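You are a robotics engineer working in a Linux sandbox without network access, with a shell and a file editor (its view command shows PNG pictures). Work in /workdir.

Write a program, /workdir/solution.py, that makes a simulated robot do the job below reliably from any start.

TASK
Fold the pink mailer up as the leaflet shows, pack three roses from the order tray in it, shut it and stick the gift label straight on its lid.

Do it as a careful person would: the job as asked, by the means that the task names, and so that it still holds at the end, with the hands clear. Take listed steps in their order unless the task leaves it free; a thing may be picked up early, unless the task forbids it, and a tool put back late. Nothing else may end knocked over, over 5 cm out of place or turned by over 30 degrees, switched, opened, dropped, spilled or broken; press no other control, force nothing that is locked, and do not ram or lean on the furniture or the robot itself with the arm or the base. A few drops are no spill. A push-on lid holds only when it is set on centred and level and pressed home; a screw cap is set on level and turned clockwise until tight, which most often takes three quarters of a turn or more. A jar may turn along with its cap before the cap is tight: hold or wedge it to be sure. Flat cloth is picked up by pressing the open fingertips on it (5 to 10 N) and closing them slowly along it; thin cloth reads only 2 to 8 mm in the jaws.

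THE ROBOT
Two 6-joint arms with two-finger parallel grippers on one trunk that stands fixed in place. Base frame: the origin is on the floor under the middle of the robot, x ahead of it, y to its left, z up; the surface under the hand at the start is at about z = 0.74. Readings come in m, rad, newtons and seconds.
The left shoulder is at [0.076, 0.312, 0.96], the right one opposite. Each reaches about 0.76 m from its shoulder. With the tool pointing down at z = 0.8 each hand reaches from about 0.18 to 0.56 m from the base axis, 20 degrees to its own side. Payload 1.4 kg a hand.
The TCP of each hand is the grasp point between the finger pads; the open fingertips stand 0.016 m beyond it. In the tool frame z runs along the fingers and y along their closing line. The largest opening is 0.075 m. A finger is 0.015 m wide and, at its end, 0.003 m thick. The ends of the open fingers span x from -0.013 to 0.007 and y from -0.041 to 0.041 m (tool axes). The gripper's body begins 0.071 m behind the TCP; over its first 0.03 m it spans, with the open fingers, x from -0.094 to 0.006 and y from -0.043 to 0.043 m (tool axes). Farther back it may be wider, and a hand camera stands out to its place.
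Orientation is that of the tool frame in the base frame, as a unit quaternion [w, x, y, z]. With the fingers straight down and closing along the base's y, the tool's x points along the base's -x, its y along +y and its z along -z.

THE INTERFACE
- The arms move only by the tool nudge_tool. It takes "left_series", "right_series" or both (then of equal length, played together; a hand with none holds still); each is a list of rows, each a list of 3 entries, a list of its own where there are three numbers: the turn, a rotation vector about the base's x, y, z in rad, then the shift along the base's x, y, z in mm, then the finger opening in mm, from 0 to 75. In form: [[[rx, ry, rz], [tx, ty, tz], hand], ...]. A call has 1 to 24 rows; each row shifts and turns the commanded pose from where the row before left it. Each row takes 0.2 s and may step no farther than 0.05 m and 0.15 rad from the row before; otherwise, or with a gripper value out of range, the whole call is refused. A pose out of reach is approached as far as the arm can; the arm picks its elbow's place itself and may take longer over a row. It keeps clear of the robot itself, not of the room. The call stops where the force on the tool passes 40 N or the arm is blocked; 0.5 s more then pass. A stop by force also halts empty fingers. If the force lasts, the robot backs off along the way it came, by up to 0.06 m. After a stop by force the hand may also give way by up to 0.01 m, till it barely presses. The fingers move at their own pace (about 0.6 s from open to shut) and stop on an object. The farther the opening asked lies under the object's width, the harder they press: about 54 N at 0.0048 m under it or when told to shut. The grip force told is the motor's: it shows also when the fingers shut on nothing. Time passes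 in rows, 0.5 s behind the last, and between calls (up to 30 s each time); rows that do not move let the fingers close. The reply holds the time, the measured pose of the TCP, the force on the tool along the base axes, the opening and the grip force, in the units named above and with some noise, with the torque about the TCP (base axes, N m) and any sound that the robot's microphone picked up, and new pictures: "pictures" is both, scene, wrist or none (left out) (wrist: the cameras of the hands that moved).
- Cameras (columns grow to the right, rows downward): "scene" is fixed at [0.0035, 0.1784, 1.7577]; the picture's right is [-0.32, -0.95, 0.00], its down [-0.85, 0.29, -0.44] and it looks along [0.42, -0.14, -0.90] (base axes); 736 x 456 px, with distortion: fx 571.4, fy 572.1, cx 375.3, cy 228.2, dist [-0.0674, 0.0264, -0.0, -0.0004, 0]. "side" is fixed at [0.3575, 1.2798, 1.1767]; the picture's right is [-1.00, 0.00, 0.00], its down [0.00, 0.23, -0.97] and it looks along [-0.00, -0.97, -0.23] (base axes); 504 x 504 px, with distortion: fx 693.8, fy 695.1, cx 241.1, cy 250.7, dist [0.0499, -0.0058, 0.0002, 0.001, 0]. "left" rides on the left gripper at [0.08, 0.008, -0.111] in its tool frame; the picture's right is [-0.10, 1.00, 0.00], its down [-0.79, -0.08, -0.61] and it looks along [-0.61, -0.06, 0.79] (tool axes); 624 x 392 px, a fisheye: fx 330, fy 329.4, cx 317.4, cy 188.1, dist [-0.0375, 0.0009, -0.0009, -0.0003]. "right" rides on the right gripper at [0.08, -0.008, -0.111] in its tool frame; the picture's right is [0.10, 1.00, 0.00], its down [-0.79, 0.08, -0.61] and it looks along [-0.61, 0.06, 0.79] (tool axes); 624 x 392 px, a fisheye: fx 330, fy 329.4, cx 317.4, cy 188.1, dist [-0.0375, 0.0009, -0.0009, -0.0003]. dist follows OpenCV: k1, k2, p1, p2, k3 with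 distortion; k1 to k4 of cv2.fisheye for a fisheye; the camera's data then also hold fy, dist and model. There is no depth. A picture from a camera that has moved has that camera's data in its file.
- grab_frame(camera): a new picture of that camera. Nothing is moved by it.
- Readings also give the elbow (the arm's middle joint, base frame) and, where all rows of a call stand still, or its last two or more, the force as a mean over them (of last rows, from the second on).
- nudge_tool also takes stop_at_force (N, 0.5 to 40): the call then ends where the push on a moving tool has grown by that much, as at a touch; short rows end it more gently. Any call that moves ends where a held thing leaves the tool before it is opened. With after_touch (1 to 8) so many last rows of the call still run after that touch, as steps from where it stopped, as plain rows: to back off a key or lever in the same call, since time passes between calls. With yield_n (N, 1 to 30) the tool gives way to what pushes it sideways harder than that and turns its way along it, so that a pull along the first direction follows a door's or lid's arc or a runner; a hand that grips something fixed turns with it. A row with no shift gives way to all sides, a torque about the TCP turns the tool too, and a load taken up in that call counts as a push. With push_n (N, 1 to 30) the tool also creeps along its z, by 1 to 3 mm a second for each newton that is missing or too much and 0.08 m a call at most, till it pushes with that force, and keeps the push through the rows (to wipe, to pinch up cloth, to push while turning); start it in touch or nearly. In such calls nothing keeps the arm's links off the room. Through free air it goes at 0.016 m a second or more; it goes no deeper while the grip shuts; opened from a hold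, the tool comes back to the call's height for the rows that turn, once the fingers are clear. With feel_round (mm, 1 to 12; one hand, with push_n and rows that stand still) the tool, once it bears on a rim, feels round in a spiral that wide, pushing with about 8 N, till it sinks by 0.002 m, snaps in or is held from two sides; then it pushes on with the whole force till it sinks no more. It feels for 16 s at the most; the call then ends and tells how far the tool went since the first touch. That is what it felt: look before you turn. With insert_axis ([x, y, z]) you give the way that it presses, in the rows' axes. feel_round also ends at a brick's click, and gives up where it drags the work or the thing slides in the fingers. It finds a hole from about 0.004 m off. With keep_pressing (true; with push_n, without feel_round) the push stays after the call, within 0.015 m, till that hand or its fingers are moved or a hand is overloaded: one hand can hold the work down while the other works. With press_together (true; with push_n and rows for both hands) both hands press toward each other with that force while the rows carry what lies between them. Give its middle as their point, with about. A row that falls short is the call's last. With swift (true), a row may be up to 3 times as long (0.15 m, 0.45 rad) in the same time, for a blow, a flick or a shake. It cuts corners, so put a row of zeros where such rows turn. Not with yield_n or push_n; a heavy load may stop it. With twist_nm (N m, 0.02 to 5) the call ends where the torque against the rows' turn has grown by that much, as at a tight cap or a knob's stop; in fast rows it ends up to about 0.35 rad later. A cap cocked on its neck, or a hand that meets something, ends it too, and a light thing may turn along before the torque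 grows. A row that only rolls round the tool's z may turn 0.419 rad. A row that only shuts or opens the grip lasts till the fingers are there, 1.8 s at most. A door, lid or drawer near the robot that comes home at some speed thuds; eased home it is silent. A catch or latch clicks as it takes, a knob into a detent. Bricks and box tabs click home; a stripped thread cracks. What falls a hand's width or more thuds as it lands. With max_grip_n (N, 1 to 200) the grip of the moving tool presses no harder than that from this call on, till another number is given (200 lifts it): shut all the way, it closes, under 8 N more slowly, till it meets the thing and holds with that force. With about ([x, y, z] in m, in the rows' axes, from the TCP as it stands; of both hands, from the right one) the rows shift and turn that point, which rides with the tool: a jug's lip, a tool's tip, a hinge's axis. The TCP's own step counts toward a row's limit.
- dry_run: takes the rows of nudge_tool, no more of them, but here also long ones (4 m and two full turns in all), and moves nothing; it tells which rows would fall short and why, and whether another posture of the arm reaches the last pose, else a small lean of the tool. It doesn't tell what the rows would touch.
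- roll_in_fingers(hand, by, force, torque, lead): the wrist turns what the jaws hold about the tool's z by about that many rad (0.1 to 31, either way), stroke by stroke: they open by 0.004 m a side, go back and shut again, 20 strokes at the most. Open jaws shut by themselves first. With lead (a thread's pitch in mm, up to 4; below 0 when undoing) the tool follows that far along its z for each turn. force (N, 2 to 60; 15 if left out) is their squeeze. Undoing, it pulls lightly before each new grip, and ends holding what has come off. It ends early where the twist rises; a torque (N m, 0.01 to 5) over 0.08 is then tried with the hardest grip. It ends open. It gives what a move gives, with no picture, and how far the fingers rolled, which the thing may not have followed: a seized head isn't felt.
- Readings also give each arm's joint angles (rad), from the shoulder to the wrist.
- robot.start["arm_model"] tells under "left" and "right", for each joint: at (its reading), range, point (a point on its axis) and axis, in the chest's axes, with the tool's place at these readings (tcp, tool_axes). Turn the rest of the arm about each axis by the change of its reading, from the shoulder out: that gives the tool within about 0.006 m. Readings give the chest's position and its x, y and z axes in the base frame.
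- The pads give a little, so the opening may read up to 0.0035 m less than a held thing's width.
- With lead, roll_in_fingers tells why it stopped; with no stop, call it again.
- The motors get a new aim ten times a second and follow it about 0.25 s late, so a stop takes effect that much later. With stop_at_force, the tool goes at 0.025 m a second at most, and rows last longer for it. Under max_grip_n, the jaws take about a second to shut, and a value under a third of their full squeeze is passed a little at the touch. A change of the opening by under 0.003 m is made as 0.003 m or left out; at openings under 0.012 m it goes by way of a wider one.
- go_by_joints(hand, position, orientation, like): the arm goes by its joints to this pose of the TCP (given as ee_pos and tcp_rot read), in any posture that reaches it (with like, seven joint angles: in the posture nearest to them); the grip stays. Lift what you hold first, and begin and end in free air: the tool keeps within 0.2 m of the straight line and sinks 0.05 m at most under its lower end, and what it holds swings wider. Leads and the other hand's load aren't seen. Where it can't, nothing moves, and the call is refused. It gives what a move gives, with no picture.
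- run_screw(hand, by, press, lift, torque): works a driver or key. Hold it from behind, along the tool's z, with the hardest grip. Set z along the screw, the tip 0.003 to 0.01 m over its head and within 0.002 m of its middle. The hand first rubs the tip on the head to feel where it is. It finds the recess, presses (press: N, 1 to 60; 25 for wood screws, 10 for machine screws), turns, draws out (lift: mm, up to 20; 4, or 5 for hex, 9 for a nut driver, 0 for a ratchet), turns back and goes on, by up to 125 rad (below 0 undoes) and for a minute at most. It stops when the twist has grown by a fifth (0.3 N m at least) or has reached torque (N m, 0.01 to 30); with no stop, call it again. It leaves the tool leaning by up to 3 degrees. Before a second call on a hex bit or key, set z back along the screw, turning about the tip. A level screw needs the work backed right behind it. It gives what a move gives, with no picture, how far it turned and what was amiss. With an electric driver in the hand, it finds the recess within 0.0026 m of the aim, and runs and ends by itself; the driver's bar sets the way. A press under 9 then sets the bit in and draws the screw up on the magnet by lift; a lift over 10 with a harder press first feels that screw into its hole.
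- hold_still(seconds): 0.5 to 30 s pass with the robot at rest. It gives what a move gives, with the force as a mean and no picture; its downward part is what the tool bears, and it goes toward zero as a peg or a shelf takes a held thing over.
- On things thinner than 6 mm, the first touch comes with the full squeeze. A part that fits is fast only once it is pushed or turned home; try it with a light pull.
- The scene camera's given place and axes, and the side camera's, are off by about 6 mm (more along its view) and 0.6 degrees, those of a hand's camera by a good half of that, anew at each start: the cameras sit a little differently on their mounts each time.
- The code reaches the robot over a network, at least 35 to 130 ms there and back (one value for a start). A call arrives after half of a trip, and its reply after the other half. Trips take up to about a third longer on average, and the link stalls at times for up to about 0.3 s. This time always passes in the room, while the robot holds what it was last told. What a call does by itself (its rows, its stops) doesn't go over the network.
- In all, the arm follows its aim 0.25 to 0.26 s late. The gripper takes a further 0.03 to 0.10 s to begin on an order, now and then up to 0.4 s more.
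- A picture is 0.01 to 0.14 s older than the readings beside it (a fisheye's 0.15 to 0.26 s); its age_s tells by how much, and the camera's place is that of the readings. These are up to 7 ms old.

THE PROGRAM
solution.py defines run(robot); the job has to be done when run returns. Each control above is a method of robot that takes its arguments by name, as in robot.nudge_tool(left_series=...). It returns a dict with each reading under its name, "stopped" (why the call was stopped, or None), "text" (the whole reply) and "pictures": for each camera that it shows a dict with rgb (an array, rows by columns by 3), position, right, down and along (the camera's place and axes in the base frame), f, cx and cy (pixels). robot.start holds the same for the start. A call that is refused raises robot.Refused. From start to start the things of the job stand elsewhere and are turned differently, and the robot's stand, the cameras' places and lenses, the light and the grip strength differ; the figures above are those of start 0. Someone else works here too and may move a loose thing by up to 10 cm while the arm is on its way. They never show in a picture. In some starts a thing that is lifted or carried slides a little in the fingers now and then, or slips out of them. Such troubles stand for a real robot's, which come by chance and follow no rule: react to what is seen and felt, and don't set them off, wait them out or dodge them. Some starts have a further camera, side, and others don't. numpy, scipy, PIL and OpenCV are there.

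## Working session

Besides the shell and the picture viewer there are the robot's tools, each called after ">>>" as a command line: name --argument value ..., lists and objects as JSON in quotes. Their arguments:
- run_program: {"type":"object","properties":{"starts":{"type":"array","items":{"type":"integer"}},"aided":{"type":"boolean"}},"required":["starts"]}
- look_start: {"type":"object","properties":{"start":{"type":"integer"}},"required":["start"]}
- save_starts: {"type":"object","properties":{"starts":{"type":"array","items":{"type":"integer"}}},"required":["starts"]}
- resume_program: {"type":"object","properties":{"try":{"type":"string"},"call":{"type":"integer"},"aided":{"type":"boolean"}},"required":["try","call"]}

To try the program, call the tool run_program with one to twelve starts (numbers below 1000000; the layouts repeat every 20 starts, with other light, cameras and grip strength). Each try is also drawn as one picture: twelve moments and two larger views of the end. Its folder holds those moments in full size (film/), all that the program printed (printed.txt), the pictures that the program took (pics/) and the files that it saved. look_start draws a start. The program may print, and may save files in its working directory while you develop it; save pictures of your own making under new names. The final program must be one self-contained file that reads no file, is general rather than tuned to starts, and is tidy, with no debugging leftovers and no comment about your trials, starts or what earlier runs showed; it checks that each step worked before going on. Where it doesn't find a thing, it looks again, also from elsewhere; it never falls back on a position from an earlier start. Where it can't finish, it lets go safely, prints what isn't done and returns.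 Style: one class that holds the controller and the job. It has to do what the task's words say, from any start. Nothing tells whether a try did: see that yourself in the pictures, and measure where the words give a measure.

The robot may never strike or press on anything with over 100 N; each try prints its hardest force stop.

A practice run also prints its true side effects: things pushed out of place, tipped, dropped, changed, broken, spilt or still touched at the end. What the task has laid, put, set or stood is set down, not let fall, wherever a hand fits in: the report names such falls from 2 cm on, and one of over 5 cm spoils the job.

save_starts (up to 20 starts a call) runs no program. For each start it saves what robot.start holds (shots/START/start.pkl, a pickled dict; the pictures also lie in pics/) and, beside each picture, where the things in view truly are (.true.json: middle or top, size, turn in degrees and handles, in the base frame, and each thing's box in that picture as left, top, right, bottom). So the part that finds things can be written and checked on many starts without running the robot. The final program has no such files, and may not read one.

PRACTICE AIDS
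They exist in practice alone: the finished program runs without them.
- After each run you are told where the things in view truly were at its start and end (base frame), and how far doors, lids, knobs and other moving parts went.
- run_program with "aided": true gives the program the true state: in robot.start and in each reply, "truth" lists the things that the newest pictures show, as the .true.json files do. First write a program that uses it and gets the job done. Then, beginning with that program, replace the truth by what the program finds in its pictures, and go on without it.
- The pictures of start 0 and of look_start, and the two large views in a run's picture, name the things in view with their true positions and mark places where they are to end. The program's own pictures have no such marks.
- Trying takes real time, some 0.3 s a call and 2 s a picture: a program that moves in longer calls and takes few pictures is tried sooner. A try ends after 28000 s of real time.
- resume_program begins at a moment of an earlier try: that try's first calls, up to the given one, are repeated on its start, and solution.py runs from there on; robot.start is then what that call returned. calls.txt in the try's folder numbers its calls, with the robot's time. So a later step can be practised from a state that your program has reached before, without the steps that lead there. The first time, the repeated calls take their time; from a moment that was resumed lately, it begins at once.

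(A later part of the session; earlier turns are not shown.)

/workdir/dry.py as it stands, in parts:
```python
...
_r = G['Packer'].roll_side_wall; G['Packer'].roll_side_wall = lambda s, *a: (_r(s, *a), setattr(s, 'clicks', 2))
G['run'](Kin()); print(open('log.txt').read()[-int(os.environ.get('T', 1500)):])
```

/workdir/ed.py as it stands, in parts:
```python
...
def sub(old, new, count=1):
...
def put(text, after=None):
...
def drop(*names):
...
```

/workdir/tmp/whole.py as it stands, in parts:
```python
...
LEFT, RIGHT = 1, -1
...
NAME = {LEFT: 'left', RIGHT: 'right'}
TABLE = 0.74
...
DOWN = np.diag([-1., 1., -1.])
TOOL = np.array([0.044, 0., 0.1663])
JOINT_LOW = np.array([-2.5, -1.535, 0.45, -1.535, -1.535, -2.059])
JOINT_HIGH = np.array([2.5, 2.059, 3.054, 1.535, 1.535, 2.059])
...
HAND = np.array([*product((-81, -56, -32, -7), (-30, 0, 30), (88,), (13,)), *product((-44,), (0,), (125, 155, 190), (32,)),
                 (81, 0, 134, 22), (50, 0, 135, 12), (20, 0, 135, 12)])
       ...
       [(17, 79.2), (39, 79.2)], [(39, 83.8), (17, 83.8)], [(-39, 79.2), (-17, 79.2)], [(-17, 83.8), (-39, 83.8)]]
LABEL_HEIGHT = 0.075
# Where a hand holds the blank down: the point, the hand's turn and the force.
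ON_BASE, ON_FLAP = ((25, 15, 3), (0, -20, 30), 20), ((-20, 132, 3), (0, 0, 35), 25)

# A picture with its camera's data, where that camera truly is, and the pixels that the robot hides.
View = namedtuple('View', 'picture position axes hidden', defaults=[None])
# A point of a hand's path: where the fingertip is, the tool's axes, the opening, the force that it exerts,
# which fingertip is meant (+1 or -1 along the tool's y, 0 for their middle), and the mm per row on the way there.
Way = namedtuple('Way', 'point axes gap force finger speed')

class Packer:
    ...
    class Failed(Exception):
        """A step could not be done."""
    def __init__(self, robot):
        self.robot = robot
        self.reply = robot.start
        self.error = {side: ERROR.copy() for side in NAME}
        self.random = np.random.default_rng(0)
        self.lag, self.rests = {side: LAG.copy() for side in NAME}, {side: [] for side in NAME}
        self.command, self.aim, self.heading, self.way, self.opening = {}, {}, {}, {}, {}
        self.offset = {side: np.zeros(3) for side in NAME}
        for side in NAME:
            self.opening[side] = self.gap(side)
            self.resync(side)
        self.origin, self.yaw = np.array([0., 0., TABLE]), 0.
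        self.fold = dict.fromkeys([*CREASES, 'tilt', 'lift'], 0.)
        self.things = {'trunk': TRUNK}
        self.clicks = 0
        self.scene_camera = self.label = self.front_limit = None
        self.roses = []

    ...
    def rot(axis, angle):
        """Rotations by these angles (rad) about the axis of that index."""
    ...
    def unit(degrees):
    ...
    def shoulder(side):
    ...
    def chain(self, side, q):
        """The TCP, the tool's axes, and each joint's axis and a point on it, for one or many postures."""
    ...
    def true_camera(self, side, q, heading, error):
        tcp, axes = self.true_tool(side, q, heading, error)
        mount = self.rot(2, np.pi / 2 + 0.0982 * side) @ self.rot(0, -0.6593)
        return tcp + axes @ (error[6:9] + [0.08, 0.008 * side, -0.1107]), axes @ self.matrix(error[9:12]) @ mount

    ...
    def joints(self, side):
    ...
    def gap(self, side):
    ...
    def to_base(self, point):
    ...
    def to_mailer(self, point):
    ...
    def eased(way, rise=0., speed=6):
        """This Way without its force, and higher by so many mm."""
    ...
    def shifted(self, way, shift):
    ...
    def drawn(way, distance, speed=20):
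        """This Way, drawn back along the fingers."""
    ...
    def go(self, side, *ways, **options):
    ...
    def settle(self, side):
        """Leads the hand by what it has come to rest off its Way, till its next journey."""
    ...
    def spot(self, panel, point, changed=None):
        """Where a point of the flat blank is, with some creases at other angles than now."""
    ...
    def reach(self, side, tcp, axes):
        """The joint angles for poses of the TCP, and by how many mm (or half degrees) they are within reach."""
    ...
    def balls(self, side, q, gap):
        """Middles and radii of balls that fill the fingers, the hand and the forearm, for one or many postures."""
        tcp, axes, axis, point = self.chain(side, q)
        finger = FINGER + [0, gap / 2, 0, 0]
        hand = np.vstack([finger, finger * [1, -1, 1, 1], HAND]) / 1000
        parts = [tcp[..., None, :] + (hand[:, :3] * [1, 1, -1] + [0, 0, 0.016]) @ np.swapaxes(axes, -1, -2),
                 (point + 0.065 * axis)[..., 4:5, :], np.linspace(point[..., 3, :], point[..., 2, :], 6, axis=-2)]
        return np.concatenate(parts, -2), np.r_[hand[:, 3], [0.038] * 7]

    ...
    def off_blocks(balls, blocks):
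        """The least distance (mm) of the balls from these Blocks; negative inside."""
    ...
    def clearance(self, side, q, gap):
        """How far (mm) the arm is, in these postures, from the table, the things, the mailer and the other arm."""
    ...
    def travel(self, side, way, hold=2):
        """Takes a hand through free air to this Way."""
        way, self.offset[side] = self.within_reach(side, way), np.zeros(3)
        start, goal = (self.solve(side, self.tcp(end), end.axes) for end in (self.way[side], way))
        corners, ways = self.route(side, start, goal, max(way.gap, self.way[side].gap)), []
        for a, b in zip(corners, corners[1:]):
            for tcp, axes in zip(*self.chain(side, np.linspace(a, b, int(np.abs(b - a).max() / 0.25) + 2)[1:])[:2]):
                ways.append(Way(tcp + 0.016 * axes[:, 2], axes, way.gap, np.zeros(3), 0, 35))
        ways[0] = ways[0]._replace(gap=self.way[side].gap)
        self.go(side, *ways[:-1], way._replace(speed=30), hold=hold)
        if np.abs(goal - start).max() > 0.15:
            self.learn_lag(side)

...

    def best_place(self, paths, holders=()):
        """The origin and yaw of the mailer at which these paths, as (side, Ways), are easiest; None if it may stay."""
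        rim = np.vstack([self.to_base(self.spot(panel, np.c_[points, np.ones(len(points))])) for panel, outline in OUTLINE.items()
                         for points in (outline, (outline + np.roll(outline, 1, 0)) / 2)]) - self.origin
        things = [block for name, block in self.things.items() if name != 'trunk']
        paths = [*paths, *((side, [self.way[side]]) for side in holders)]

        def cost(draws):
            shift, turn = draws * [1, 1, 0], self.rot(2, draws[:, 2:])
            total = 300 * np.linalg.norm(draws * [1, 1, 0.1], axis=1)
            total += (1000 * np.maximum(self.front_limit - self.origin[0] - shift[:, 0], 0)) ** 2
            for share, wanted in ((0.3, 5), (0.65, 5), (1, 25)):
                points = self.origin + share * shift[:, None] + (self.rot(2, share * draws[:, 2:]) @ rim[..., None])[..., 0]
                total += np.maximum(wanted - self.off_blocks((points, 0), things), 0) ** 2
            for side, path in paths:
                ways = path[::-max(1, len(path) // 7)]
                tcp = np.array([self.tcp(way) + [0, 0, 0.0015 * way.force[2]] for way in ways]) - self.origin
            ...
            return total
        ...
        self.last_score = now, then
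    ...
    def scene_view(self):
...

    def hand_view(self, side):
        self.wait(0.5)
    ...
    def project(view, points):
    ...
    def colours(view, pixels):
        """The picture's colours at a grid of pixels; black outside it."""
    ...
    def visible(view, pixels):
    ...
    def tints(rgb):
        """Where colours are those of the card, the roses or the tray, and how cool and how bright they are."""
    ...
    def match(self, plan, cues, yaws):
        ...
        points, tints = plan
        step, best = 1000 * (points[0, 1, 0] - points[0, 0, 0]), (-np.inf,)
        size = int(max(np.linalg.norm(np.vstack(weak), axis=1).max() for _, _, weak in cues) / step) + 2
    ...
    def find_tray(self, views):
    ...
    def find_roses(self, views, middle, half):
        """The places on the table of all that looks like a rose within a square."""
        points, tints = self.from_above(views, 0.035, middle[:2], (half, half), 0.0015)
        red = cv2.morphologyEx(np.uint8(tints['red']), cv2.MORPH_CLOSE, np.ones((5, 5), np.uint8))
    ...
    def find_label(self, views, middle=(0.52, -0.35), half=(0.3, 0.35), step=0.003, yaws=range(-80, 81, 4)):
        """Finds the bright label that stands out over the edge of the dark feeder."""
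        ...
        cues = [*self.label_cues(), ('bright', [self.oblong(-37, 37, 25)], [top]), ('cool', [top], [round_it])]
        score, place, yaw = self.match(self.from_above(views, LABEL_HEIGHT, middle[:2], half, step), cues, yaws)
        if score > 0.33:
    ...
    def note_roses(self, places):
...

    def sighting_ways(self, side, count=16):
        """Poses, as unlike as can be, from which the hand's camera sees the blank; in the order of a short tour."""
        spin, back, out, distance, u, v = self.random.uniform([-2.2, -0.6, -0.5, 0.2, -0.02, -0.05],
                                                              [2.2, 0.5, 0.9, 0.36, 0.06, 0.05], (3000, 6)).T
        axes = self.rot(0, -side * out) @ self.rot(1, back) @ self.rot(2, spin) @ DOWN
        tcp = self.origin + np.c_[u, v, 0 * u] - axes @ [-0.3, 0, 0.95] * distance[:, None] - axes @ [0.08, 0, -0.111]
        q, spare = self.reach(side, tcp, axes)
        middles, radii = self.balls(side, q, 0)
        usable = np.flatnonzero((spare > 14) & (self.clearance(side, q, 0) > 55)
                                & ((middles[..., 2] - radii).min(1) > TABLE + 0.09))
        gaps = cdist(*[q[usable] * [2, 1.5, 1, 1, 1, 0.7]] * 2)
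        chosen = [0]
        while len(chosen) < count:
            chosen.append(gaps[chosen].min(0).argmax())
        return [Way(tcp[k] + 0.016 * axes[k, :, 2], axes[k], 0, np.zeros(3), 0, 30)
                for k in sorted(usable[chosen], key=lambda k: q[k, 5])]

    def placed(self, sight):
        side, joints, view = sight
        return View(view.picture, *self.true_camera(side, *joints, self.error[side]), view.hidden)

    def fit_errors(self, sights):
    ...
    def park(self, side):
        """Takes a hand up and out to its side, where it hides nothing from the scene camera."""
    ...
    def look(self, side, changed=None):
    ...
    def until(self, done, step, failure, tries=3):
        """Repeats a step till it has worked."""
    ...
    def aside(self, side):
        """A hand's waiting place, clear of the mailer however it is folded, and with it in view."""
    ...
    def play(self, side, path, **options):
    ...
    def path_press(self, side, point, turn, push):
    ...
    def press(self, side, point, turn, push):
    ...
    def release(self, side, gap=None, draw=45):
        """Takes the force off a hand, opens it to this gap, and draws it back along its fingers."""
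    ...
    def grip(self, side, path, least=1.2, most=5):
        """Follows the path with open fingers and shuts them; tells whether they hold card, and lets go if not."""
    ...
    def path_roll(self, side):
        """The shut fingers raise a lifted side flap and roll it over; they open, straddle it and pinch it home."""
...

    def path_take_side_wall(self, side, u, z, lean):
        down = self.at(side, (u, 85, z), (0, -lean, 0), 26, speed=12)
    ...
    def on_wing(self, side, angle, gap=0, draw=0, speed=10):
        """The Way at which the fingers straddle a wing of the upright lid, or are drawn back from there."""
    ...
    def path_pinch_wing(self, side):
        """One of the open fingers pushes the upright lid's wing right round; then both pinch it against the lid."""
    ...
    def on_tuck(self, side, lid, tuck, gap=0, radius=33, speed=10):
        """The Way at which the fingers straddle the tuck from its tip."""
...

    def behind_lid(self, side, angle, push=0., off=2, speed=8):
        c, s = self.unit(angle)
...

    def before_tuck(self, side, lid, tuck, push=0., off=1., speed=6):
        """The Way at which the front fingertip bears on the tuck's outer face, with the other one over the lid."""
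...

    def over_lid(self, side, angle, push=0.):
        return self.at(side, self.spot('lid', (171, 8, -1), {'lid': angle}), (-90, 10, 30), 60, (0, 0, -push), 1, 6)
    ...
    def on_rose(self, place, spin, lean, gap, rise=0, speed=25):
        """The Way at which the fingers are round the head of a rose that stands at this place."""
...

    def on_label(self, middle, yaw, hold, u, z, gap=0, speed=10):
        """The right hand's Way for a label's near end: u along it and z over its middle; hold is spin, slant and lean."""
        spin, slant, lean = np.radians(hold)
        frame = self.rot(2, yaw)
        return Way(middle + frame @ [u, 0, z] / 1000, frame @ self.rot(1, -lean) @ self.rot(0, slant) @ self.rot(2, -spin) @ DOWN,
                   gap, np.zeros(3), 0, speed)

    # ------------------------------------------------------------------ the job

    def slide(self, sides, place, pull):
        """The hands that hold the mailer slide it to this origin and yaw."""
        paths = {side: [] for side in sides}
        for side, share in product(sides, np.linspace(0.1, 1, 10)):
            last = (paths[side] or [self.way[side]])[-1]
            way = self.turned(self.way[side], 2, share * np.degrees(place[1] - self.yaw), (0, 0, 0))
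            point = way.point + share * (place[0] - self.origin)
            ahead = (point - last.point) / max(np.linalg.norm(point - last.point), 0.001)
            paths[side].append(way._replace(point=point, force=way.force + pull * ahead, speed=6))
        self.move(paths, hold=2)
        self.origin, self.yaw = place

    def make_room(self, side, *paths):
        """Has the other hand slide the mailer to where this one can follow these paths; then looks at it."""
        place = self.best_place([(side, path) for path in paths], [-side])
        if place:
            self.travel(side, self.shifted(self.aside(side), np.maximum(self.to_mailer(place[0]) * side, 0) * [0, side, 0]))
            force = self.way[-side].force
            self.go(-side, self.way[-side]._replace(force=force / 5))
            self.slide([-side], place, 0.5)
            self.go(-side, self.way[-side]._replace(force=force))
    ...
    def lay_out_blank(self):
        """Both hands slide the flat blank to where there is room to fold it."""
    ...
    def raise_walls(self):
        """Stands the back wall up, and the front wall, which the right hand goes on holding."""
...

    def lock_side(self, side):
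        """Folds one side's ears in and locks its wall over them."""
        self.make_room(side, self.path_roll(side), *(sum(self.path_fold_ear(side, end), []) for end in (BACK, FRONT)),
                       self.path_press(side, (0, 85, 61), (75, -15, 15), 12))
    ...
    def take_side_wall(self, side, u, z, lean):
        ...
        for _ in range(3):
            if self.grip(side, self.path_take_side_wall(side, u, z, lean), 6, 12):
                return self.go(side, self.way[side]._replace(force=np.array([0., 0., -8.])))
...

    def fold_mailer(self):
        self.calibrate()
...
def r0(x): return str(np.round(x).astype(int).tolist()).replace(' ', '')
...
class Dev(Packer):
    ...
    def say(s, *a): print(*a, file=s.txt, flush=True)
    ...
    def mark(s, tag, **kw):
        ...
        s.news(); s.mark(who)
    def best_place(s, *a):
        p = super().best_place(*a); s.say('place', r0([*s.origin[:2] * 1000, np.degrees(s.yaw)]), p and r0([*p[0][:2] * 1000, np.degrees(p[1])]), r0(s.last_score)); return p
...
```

View /workdir/tmp/a.png

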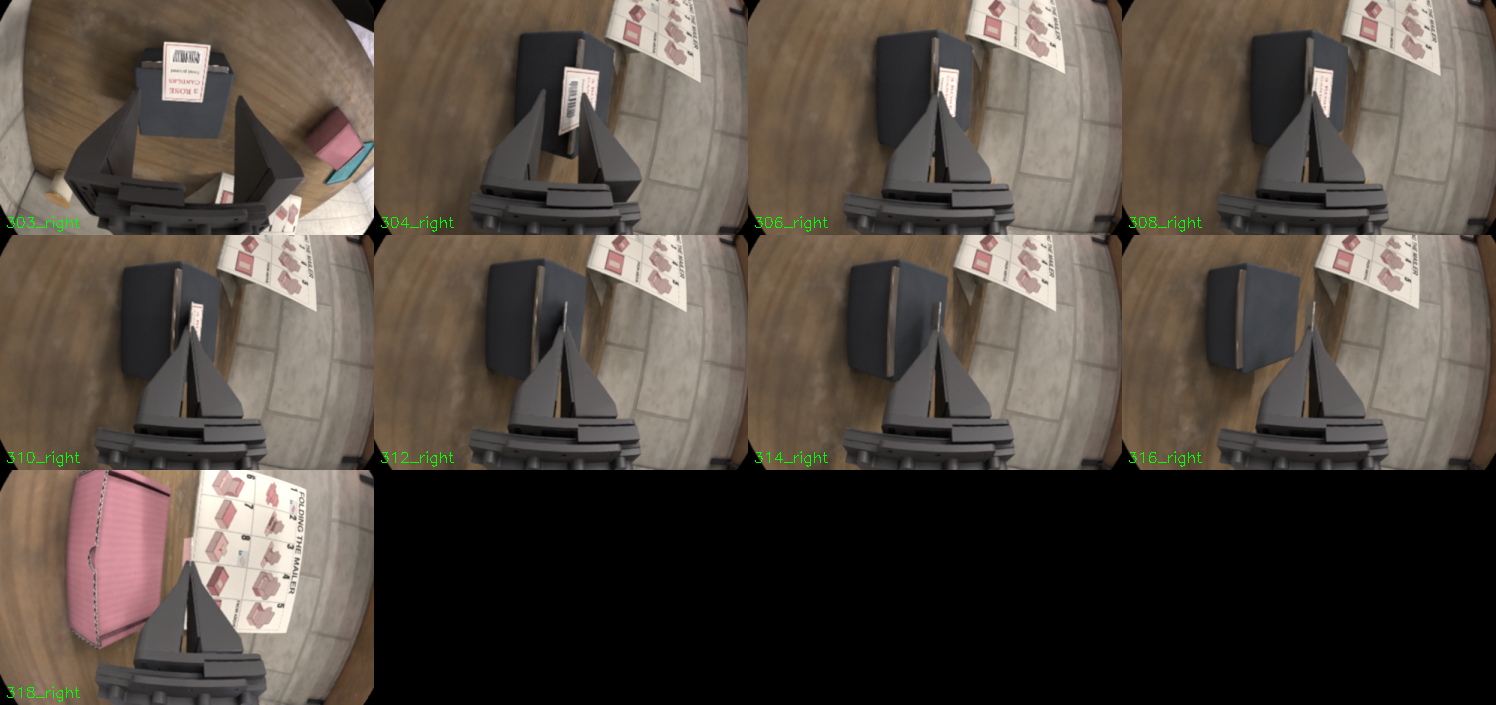

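```bash
cd /workdir && cat > tmp/e.py <<'E'
from ed import *
sub("ON_BASE, ON_FLAP = ((25, 15, 3), (0, -20, 30), 20), ((-20, 132, 3), (0, 0, 35), 25)\n",
"""ON_BASE, ON_FLAP = ((25, 15, 3), (0, -20, 30), 20), ((-20, 132, 3), (0, 0, 35), 25)
ON_RIDGE = ((0, 85.5, 61), (75, -15, 30), 12)
# Where the roses are to stand (u, v), with the spin and the lean of the hand that sets them there.
SLOTS = [(25, 0, 0, 45), (-3, -43, -115, 25), (-3, 43, -65, 25)]
# The stages (u, z) in which the label's near end is peeled off the feeder, and laid on the lid.
PEEL, LAY = [(-24, 9), (-22, 17), (-18, 28), (-13, 45), (-13, 80)], [(-20, 70), (-19, 42), (-19, 35), (-23, 22), (-26, 11)]
""")
sub("LABEL_HEIGHT = 0.075\n", "LABEL_HEIGHT, LABEL_PLACE = 0.075, (2, -18, 58)\n")
sub("TOOL = np.array([0.044, 0., 0.1663])\n", "TOOL, CAMERA, SIGHT = np.array([[0.044, 0., 0.1663], [0.08, 0.008, -0.1107], [-0.3, 0., 0.95]])\n")
sub("error[6:9] + [0.08, 0.008 * side, -0.1107]", "error[6:9] + CAMERA * [1, side, 1]")
sub("        self.offset = {side: np.zeros(3) for side in NAME}\n", "        self.offset, self.load = {side: np.zeros(3) for side in NAME}, dict.fromkeys(NAME, 0)\n")
sub("np.vstack([finger, finger * [1, -1, 1, 1], HAND]) / 1000", "np.vstack([finger, finger * [1, -1, 1, 1], HAND, (0, 0, 14, self.load[side])]) / 1000")
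sub("Middles and radii of balls that fill the fingers, the hand and the forearm, for one or many postures.", "Middles and radii of balls that fill the hand, its load and the forearm, for one or many postures.")
put('''
    def posture(self, side, q, gap=0):
        tcp, axes = self.chain(side, q)[:2]
        return Way(tcp + 0.016 * axes[:, 2], axes, gap, np.zeros(3), 0, 35)
''', 'at')
sub('''            for tcp, axes in zip(*self.chain(side, np.linspace(a, b, int(np.abs(b - a).max() / 0.25) + 2)[1:])[:2]):
                ways.append(Way(tcp + 0.016 * axes[:, 2], axes, way.gap, np.zeros(3), 0, 35))
''', '''            ways += [self.posture(side, q, way.gap) for q in np.linspace(a, b, int(np.abs(b - a).max() / 0.25) + 2)[1:]]
''')
put('''
    def viewpoints(self, side, target, scatter, farthest):
        """Many postures, well clear of everything, from which the hand's camera sees the target."""
        spin, back, out, distance = self.random.uniform([-2.2, -0.6, -0.5, 0.2], [2.2, 0.5, 0.9, farthest], (3000, 4)).T
        axes = self.rot(0, -side * out) @ self.rot(1, back) @ self.rot(2, spin) @ DOWN
        target = target + self.random.uniform(-scatter, scatter, (3000, 3)) * [1, 1, 0]
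        q, spare = self.reach(side, target - axes @ SIGHT * distance[:, None] - axes @ CAMERA, axes)
        middles, radii = self.balls(side, q, 0)
        return q[(spare > 14) & (self.clearance(side, q, 0) > 50) & ((middles[..., 2] - radii).min(1) > TABLE + 0.09)]

    def look_at(self, side, target):
        """A View of the target from close above."""
        q = np.vstack([self.viewpoints(side, target, 0.005, 0.25), self.joints(side)])
        cost = np.linalg.norm(q - q[-1], axis=1) + 8 * (self.chain(side, q)[1] @ SIGHT)[:, 2]
        self.travel(side, self.posture(side, q[np.argmin([*cost[:-1], np.inf])]))
        return self.hand_view(side)
''', 'hand_view')
put('''
    def sighting_ways(self, side, count=16):
        """Poses, as unlike as can be, from which the hand's camera sees the blank; in the order of a short tour."""
        q = self.viewpoints(side, self.origin + [0.02, 0, 0], 0.045, 0.36)
        gaps = cdist(*[q * [2, 1.5, 1, 1, 1, 0.7]] * 2)
        chosen = [0]
        while len(chosen) < count:
            chosen.append(gaps[chosen].min(0).argmax())
        return [self.posture(side, q[k]) for k in sorted(chosen, key=lambda k: q[k, 5])]

    def from_above(self, views, height, middle=(0.55, 0), half=(0.45, 0.75), step=0.004, slope=np.eye(3)):
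        """A grid on a level or sloping plane at this height over the table, and the tints seen there (wood if hidden)."""
        x, y = np.meshgrid(*(np.arange(-h, h, step) for h in half))
        points = np.dstack([x, y, 0 * x]) @ slope.T + [*middle[:2], TABLE + height]
        total, count = np.array([0.8, 0.65, 0.5]), 0.01
        for view in views:
            pixels = self.project(view, points)
            seen = self.visible(view, pixels)[..., None]
            total, count = total + seen * self.colours(view, pixels), count + seen
        return points, self.tints(total / count)
''')
sub("1000 * (points[0, 1, 0] - points[0, 0, 0])", "1000 * np.linalg.norm(points[0, 1] - points[0, 0])")
sub("0.035, middle[:2], (half", "0.035, middle, (half"); sub("LABEL_HEIGHT, middle[:2], half", "LABEL_HEIGHT, middle, half")
put('''
    def path_bend_wing(self, side):
        return [self.on_wing(side, angle) for angle in (15, 30, 45, 60, *[75] * 10, 60, 38)]
''', 'on_wing')
put('''
    def path_bend_tuck(self, side):
        stages = [(0, 15), (0, 30), (0, 45), (0, 60), (-15, 85), *[(-35, 115)] * 40, (-25, 85), (-15, 60)]
        return [self.on_tuck(side, *stage) for stage in stages]
''', 'on_tuck')
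drop('behind_lid', 'before_tuck', 'over_lid')
put('''
    def path_lower_lid(self, side):
        """The shut fingers push the upright lid forward from behind, till it stays half shut."""
        def tip(angle, push=0., off=2, speed=8):
            c, s = self.unit(angle)
            force = np.array([-c, 0, -s]) + 0.8 * (angle < 45) * np.array([s, 0, -c])
            return self.at(side, self.spot('lid', (199, 8, -off), {'lid': angle}),
                           (-90, np.interp(angle, (0, 60), (22, 0)), 30), 0, push * force, speed=speed)
        start = self.fold['lid']
        return [tip(start, off=25), tip(start, off=4), *(tip(angle, 1.1) for angle in np.linspace(start, 40, 4)[1:]),
                tip(60, 0.7), *[tip(78, 0.5)] * 10, tip(50), tip(35), tip(35, off=40, speed=15)]

    def path_shut_lid(self, side):
        """The front fingertip bends the tuck in and leads it behind the front wall; the other presses the lid home."""
        def front(lid, tuck, off=1., speed=6):
            at, ahead = self.spot('tuck', [(240.5, 8, -off), (240.5, 8, 1 - off)], {'lid': lid, 'tuck': tuck})
            return self.at(side, at, (-90, -15, 30), 50, (ahead - at) * (tuck - self.fold['tuck']) / 20, -1, speed)

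        def back(angle, push=0., off=1):
            return self.at(side, self.spot('lid', (165, 8, -off), {'lid': angle}), (-90, 10, 30), 60, (0, 0, -push), 1, 6)
        lid, tuck = self.fold['lid'], self.fold['tuck']
        return [front(lid, tuck, 40), front(lid, tuck, 6, 12), front(lid, tuck), front(lid, 90),
                *(front(angle, 115) for angle in np.linspace(lid + 5, 66, 4)), front(72, 112),
                back(75, 1.5), back(82, 2), back(90, 4), *[back(90, 10)] * 10, back(90), back(90, off=40)]
''', 'path_bend_tuck')
put('''
    def path_set_rose(self, slot, gap=0):
        u, v, spin, lean = slot
        return [self.on_rose(self.to_base((u - short, v, 0)), np.degrees(self.yaw) + spin, lean, gap, rise, speed)
                for short, rise, speed in ((15, 80, 20), (5, 53, 10), (0, 0, 8))]
''', 'on_rose')
put('''
    def path_lay_label(self, hold, middle):
        return [self.on_label(middle, self.yaw, hold, u, z, speed=4) for u, z in LAY]

    def label_hold(self):
        """The hold on the label that is easiest both at the feeder and over the lid."""
        def cost(hold):
            ways = [self.on_label(*self.label, hold, u, z) for u, z in ((-70, 25), PEEL[0], PEEL[-1])]
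            ways += self.path_lay_label(hold, self.to_base(LABEL_PLACE))
            return self.awkward(RIGHT, ways, 'feeder', 'label') + abs(hold[0] - 25) + 3 * abs(hold[1] - 60)
        return min(product(range(-20, 61, 5), range(45, 71, 5)), key=cost)
''', 'on_label')
put('''
    def on_label(self, middle, yaw, hold, u, z, gap=0, speed=10):
        """The right hand's Way for a label's near end: u along it and z over its middle; hold is slant and lean."""
        (slant, lean), frame = np.radians(hold), self.rot(2, yaw)
        axes = frame @ self.rot(1, -lean) @ self.rot(0, slant) @ self.rot(2, -np.pi / 2) @ DOWN
        return Way(middle + frame @ [u, 0, z] / 1000, axes, gap, np.zeros(3), 0, speed)

    def hardship(self, side, tcp, axes, gap=30, ignored=()):
        """How awkward these poses of the TCP are: near the end of the arm's reach, or near to things."""
        q, spare = self.reach(side, tcp, axes)
        room = self.off_blocks(self.balls(side, q, gap), [self.things[name] for name in self.things if name not in ignored])
        return np.maximum(18 - spare, 0) ** 2 + np.maximum(22 - room, 0) ** 2

    def awkward(self, side, ways, *ignored):
        poses = np.array([self.tcp(way) for way in ways]), np.array([way.axes for way in ways])
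        return self.hardship(side, *poses, ways[0].gap, ignored).max()

    def make_room(self, holder, *paths, own=()):
        """The holding hand slides the mailer to where the other can follow these paths, and itself later its own."""
        place = self.best_place([(-holder, path) for path in paths] + [(holder, path) for path in (*own, [self.way[holder]])])
        if place:
            out = np.maximum(-holder * self.to_mailer(place[0]), 0) * [0, -holder, 0]
            self.travel(-holder, self.shifted(self.aside(-holder), out))
            force = self.way[holder].force
            self.go(holder, self.way[holder]._replace(force=force / 5))
            self.slide([holder], place, 0.5)
            self.go(holder, self.way[holder]._replace(force=force))
            self.look(-holder)
''')
sub("def best_place(self, paths, holders=()):", "def best_place(self, paths):")
sub("        paths = [*paths, *((side, [self.way[side]]) for side in holders)]\n", "")
sub("self.make_room(side, self.path_roll(side)", "self.make_room(-side, self.path_roll(side)")
drop('take_side_wall', 'fold_mailer')
put('''
    def take_side_wall(self, side, u=-22, z=38, lean=38):
        """A hand takes hold of its side's locked wall and presses the mailer on the table."""
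        for _ in range(3):
            if self.grip(side, self.path_take_side_wall(side, u, z, lean), 6, 12):
                return self.go(side, self.way[side]._replace(force=np.array([0., 0., -8.])))
            self.look(side)
        raise self.Failed('the mailer cannot be held')

    def hand_over(self, side, *place):
        """This hand takes the mailer over from the other."""
        self.make_room(-side, self.path_take_side_wall(side, *place))
        self.take_side_wall(side, *place)
        self.release(-side, 28, 70)
        self.look(-side)

    def fold_mailer(self):
        self.lay_out_blank()
        self.raise_walls()
        self.lock_side(LEFT)
        self.hand_over(LEFT, -5, 28, 33)
        self.lock_side(RIGHT)

    def inside(self, place):
        return (np.abs(self.to_mailer(place)[:2]) < (54, 85)).all()

    def seek_roses(self, attempt):
        """Looks for the roses that are not packed: on the tray, and then all over the table."""
        middle, half = self.things['tray'].middle, 0.14
        if attempt:
            self.park(LEFT)
            scene = self.scene_view()
            self.find_tray([scene])
            places = [place for place in self.find_roses([scene], (0.42, 0.25), 0.32) if not self.inside(place)]
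            middle = min(places or [middle], key=lambda place: np.linalg.norm(place - middle))
        self.note_roses([place for place in self.find_roses([self.look_at(LEFT, middle + [0, 0, 0.06])], middle, half)
                         if not self.inside(place)])

    def take_rose(self, lean):
        """Lifts the farthest rose; tells whether it is in the fingers."""
        self.roses = []
        self.until(lambda: self.roses, self.seek_roses, 'no rose is found')
        number = np.argmax(np.linalg.norm(self.roses - self.shoulder(LEFT), axis=1))
        place = self.roses[number]
        down = min((self.on_rose(place, spin, lean, 64, 2, 12) for spin in sorted(range(-150, 151, 10), key=abs)),
                   key=lambda way: self.awkward(LEFT, [way, self.eased(way, 80)], 'tray', f'rose {number}'))
        self.travel(LEFT, self.eased(self.drawn(down, 45), 25))
        if self.from_above([self.hand_view(LEFT)], 0.035, place, (0.012, 0.012), 0.002)[1]['red'].mean() < 0.5:
            return False
        self.go(LEFT, down, hold=2)
        self.settle(LEFT)
        self.go(LEFT, down._replace(gap=0), hold=8, max_grip_n=10)
        held = 30 < self.gap(LEFT) < 56
        self.go(LEFT, self.eased(down._replace(gap=0 if held else 64), 80, 15))
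        return held

    def pack_rose(self, slot):
        if self.take_rose(slot[3]):
            self.load[LEFT] = 38
            self.play(LEFT, self.path_set_rose(slot))
            self.load[LEFT] = 0
            way_out = self.path_set_rose(slot, self.gap(LEFT) + 7)[::-1]
            self.go(LEFT, *way_out[:1] * 3, *way_out)
        places = self.find_roses([self.look_at(LEFT, self.to_base((0, 0, 50)))], self.origin, 0.11)
        self.packed = sum(map(self.inside, places))

    def pack_roses(self):
        self.make_room(LEFT, self.path_take_side_wall(RIGHT), own=map(self.path_set_rose, SLOTS))
        self.release(LEFT, 28, 70)
        self.look(LEFT)
        for number, slot in enumerate(SLOTS):
            self.until(lambda: self.packed > number, lambda _: self.pack_rose(slot), 'a rose is not in the mailer', 5)
        self.note_roses([])
        self.go(LEFT, self.way[LEFT], max_grip_n=200)
        self.look(LEFT)

    def bend_wing(self, side):
        if self.grip(side, [self.on_wing(side, self.fold['wing', side], 50, draw) for draw in (90, 0)]):
            self.go(side, *self.path_bend_wing(side))
            self.release(side, 30, 80)
        self.look(side, {('wing', side): 35, 'lid': self.fold['lid']})

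    def pinch_wing(self, side, attempt):
        way_in, way_out = self.path_pinch_wing(side)
        self.play(side, way_in, hold=5 + 15 * attempt)
        self.go(side, *way_out)
        self.look(side, {('wing', side): 94, 'lid': self.fold['lid']})

    def fold_wing(self, side):
        wing = ('wing', side)
        self.make_room(-side, [self.on_wing(side, 0, 50, 90)], self.path_bend_wing(side), sum(self.path_pinch_wing(side), []))
        self.until(lambda: self.fold[wing] > 20, lambda _: self.bend_wing(side), 'a wing of the lid does not bend')
        self.until(lambda: self.fold[wing] > 89, lambda attempt: self.pinch_wing(side, attempt),
                   'a wing of the lid does not stay folded in')

    def bend_tuck(self, _):
        lid, tuck = self.fold['lid'], self.fold['tuck']
        if self.grip(RIGHT, [self.on_tuck(RIGHT, lid, tuck, 60, radius) for radius in (80, 33)]):
            self.go(RIGHT, *self.path_bend_tuck(RIGHT))
            self.release(RIGHT, 40, 55)
        self.look(RIGHT, {'lid': -8, 'tuck': 65})

    def lower_lid(self, _):
        self.play(RIGHT, self.path_lower_lid(RIGHT))
        self.look(RIGHT, {'lid': 39, 'tuck': self.fold['tuck']})

    def shut_lid(self, _):
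        self.until(lambda: self.fold['lid'] > 25, self.lower_lid, 'the lid does not come down')
        self.play(RIGHT, self.path_shut_lid(RIGHT))
        self.look(RIGHT, {'lid': 90, 'tuck': 89})

    def shut_mailer(self):
        self.take_side_wall(RIGHT)
        self.look(LEFT)
        self.fold_wing(LEFT)
        self.hand_over(LEFT)
        self.make_room(LEFT, [self.on_tuck(RIGHT, 0, 0, 60, 80)], self.path_bend_tuck(RIGHT)[:6])
        self.until(lambda: self.fold['tuck'] > 50, self.bend_tuck, 'the tuck does not stay bent')
        self.fold_wing(RIGHT)
        upright, self.fold = self.fold, {**self.fold, 'lid': 39}
        shutting, self.fold = self.path_shut_lid(RIGHT), upright
        self.make_room(LEFT, self.path_lower_lid(RIGHT), shutting, self.path_lay_label(self.label_hold(), self.to_base(LABEL_PLACE)),
                       own=[self.path_press(LEFT, *ON_RIDGE)])
        self.release(LEFT, 28, 70)
        self.look(LEFT)
        self.press(LEFT, *ON_RIDGE)
        self.look(RIGHT)
        self.until(lambda: self.fold['lid'] > 85, self.shut_lid, 'the lid does not stay shut')
        self.release(LEFT)
        self.look(LEFT)

    def seek_label(self, attempt):
        if attempt:
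            self.park(RIGHT)
            self.find_label([self.scene_view()])
        place, yaw = self.label
        return self.find_label([self.look_at(RIGHT, place)], place, (0.16, 0.16), 0.001, np.degrees(yaw) + np.arange(-7, 7.5, 0.5))

    def take_label(self):
        """Peels the label off the feeder by the end that stands out; gives the hold."""
        if not any(map(self.seek_label, range(3))):
            raise self.Failed('the label is not found')
        hold = self.label_hold()
        self.play(RIGHT, [self.on_label(*self.label, hold, u, z, 24) for u, z in ((-70, 25), (-26, 1))])
        self.settle(RIGHT)
        self.go(RIGHT, self.on_label(*self.label, hold, -25, 6), hold=6, max_grip_n=30)
        self.go(RIGHT, *(self.on_label(*self.label, hold, u, z, speed=4) for u, z in PEEL))
        return hold

    def stick_label(self):
        hold, middle = self.take_label(), self.to_base(LABEL_PLACE)
        self.load[RIGHT] = 50
        self.travel(RIGHT, self.path_lay_label(hold, middle)[0])
        self.load[RIGHT] = 0
        self.settle(RIGHT)
        self.look_at(LEFT, middle + [0, 0, 0.05])
        self.go(RIGHT, *self.path_lay_label(hold, middle))
        for u in (20, 0, -15, -30):
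            path = [way._replace(gap=24) for way in self.path_press(LEFT, np.add(LABEL_PLACE, (u, 0, 5)), (0, 5, 20), 6)]
            if u > 0:
                self.play(LEFT, path)
                self.go(RIGHT, *(self.on_label(middle, self.yaw, hold, u, z, 12, 3) for u, z in (*[(-26, 13)] * 4, (-38, 16), (-55, 18))))
                self.travel(RIGHT, self.aside(RIGHT))
            self.go(LEFT, *path[1:], path[-1], *path[2:0:-1])
        self.release(LEFT)
        self.look_at(LEFT, middle)
''', 'lock_side')
sub("def path_take_side_wall(self, side, u, z, lean):", "def path_take_side_wall(self, side, u=-22, z=38, lean=38):")
sub("def take_side_wall(self, side, u=-22, z=38, lean=38):", "def take_side_wall(self, side, *place):")
sub("self.path_take_side_wall(side, u, z, lean), 6, 12)", "self.path_take_side_wall(side, *place), 6, 12)")
sub("        self.clicks = 0\n        self.scene_camera", "        self.clicks = self.packed = 0\n        self.scene_camera")
sub("    def best_place(s, *a):", """    def look_at(s, side, target):
        v = super().look_at(side, target); s.mark('at', view=v, target=target, who=traceback.extract_stack()[-2].name); return v
    def find_roses(s, views, middle, half):
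        r = super().find_roses(views, middle, half); g = getattr(s, 'gauge', (0, 0))
        T = [(t['centre'][:2] @ np.array([1, 1j]) * np.exp(1j * g[1]) + g[0], t['tilt']) for t in s.T.get('roses', [])]
        s.say(s.n, 'roses', [r0(s.to_mailer(p)[:2]) for p in r], 'true', [r0([*s.to_mailer(np.array([p.real, p.imag, 0]))[:2], t]) for p, t in T]); return r
    def best_place(s, *a):""")
E
./py tmp/e.py; cat > exp/y2.py <<'E'
class Exp(Dev):
    def exp(s):
        s.watch = 1
        for f in ('calibrate', 'fold_mailer', 'pack_roses', 'shut_mailer', 'stick_label'): getattr(s, f)(); s.mark(f); s.say('=====', f, s.n, s.reply['t'])
E
sed -i "s/^G\['run'\](Kin())/G['Packer'].pack_rose = (lambda f: lambda s, slot: (f(s, slot), setattr(s, 'packed', G['SLOTS'].index(slot) + 1)))(G['Packer'].pack_rose); G['Packer'].take_rose = (lambda f: lambda s, l: f(s, l) or 1)(G['Packer'].take_rose)\nG['Packer'].look_at = (lambda f: lambda s, *a: (f(s, *a), s.scene_view()._replace(hidden=np.zeros((456, 736), bool)))[1])(G['Packer'].look_at)\nG['run'](Kin())/" dry.py
python3 mk.py y2 && T=100000 python3 dry.py 5 | grep -E "=====|EXC|tight|place|end|roses"
```

```text
3 roses ['[7,305]', '[39,375]', '[114,366]'] true ['[36,367,0]', '[4,299,0]', '[112,360,0]']
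104 roses ['[4,305]', '[34,374]', '[111,367]'] true ['[36,367,0]', '[4,299,0]', '[112,360,0]']
===== calibrate 104 122.40000000000089
place [376,-66,-3] [358,-57,23] [6197,15]
place [381,-47,23] [363,-86,-4] [7605,19]
place [363,-86,-4] None [11,1]
place [363,-86,-4] [366,-42,-2] [1879,14]
===== fold_mailer 324 461.9999999999873
place [366,-42,-2] [384,-43,12] [324,9]
345 roses ['[68,273]', '[116,332]', '[188,306]'] true ['[115,325,0]', '[68,267,0]', '[188,299,0]']
356 roses [] true ['[115,325,0]', '[68,267,0]', '[188,299,0]']
360 roses ['[68,273]', '[116,332]', '[188,306]'] true ['[115,325,0]', '[68,267,0]', '[188,299,0]']
371 roses [] true ['[115,325,0]', '[68,267,0]', '[188,299,0]']
375 roses ['[68,273]', '[116,332]', '[188,306]'] true ['[115,325,0]', '[68,267,0]', '[188,299,0]']
385 roses [] true ['[115,325,0]', '[68,267,0]', '[188,299,0]']
386 pack_roses l [-30,-3,133] d=[-1,-1,0] F=[0,0,1] g=2.5 
===== pack_roses 393 559.9999999999947
place [384,-43,12] [387,-37,-6] [2547,9]
420 bend_wing l [45,103,119] d=[0,1,0] F=[0,0,1] g=2.5 
place [387,-37,-6] [390,-35,-9] [48,2]
place [390,-35,-9] [392,-38,-1] [515,4]
476 bend_tuck r [72,-27,182] d=[-1,-2,0] F=[0,0,0] g=2.5 
place [392,-38,-1] [374,1,-1] [1136,76]
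500 bend_wing r [52,-103,120] d=[-1,-2,-1] F=[0,0,0] g=2.5 
place [374,1,-1] [399,-92,-22] [6264,456]
===== shut_mailer 571 822.8000000000438
===== stick_label 602 892.2000000000571
end t 892.2000000000571 cpu 25
```

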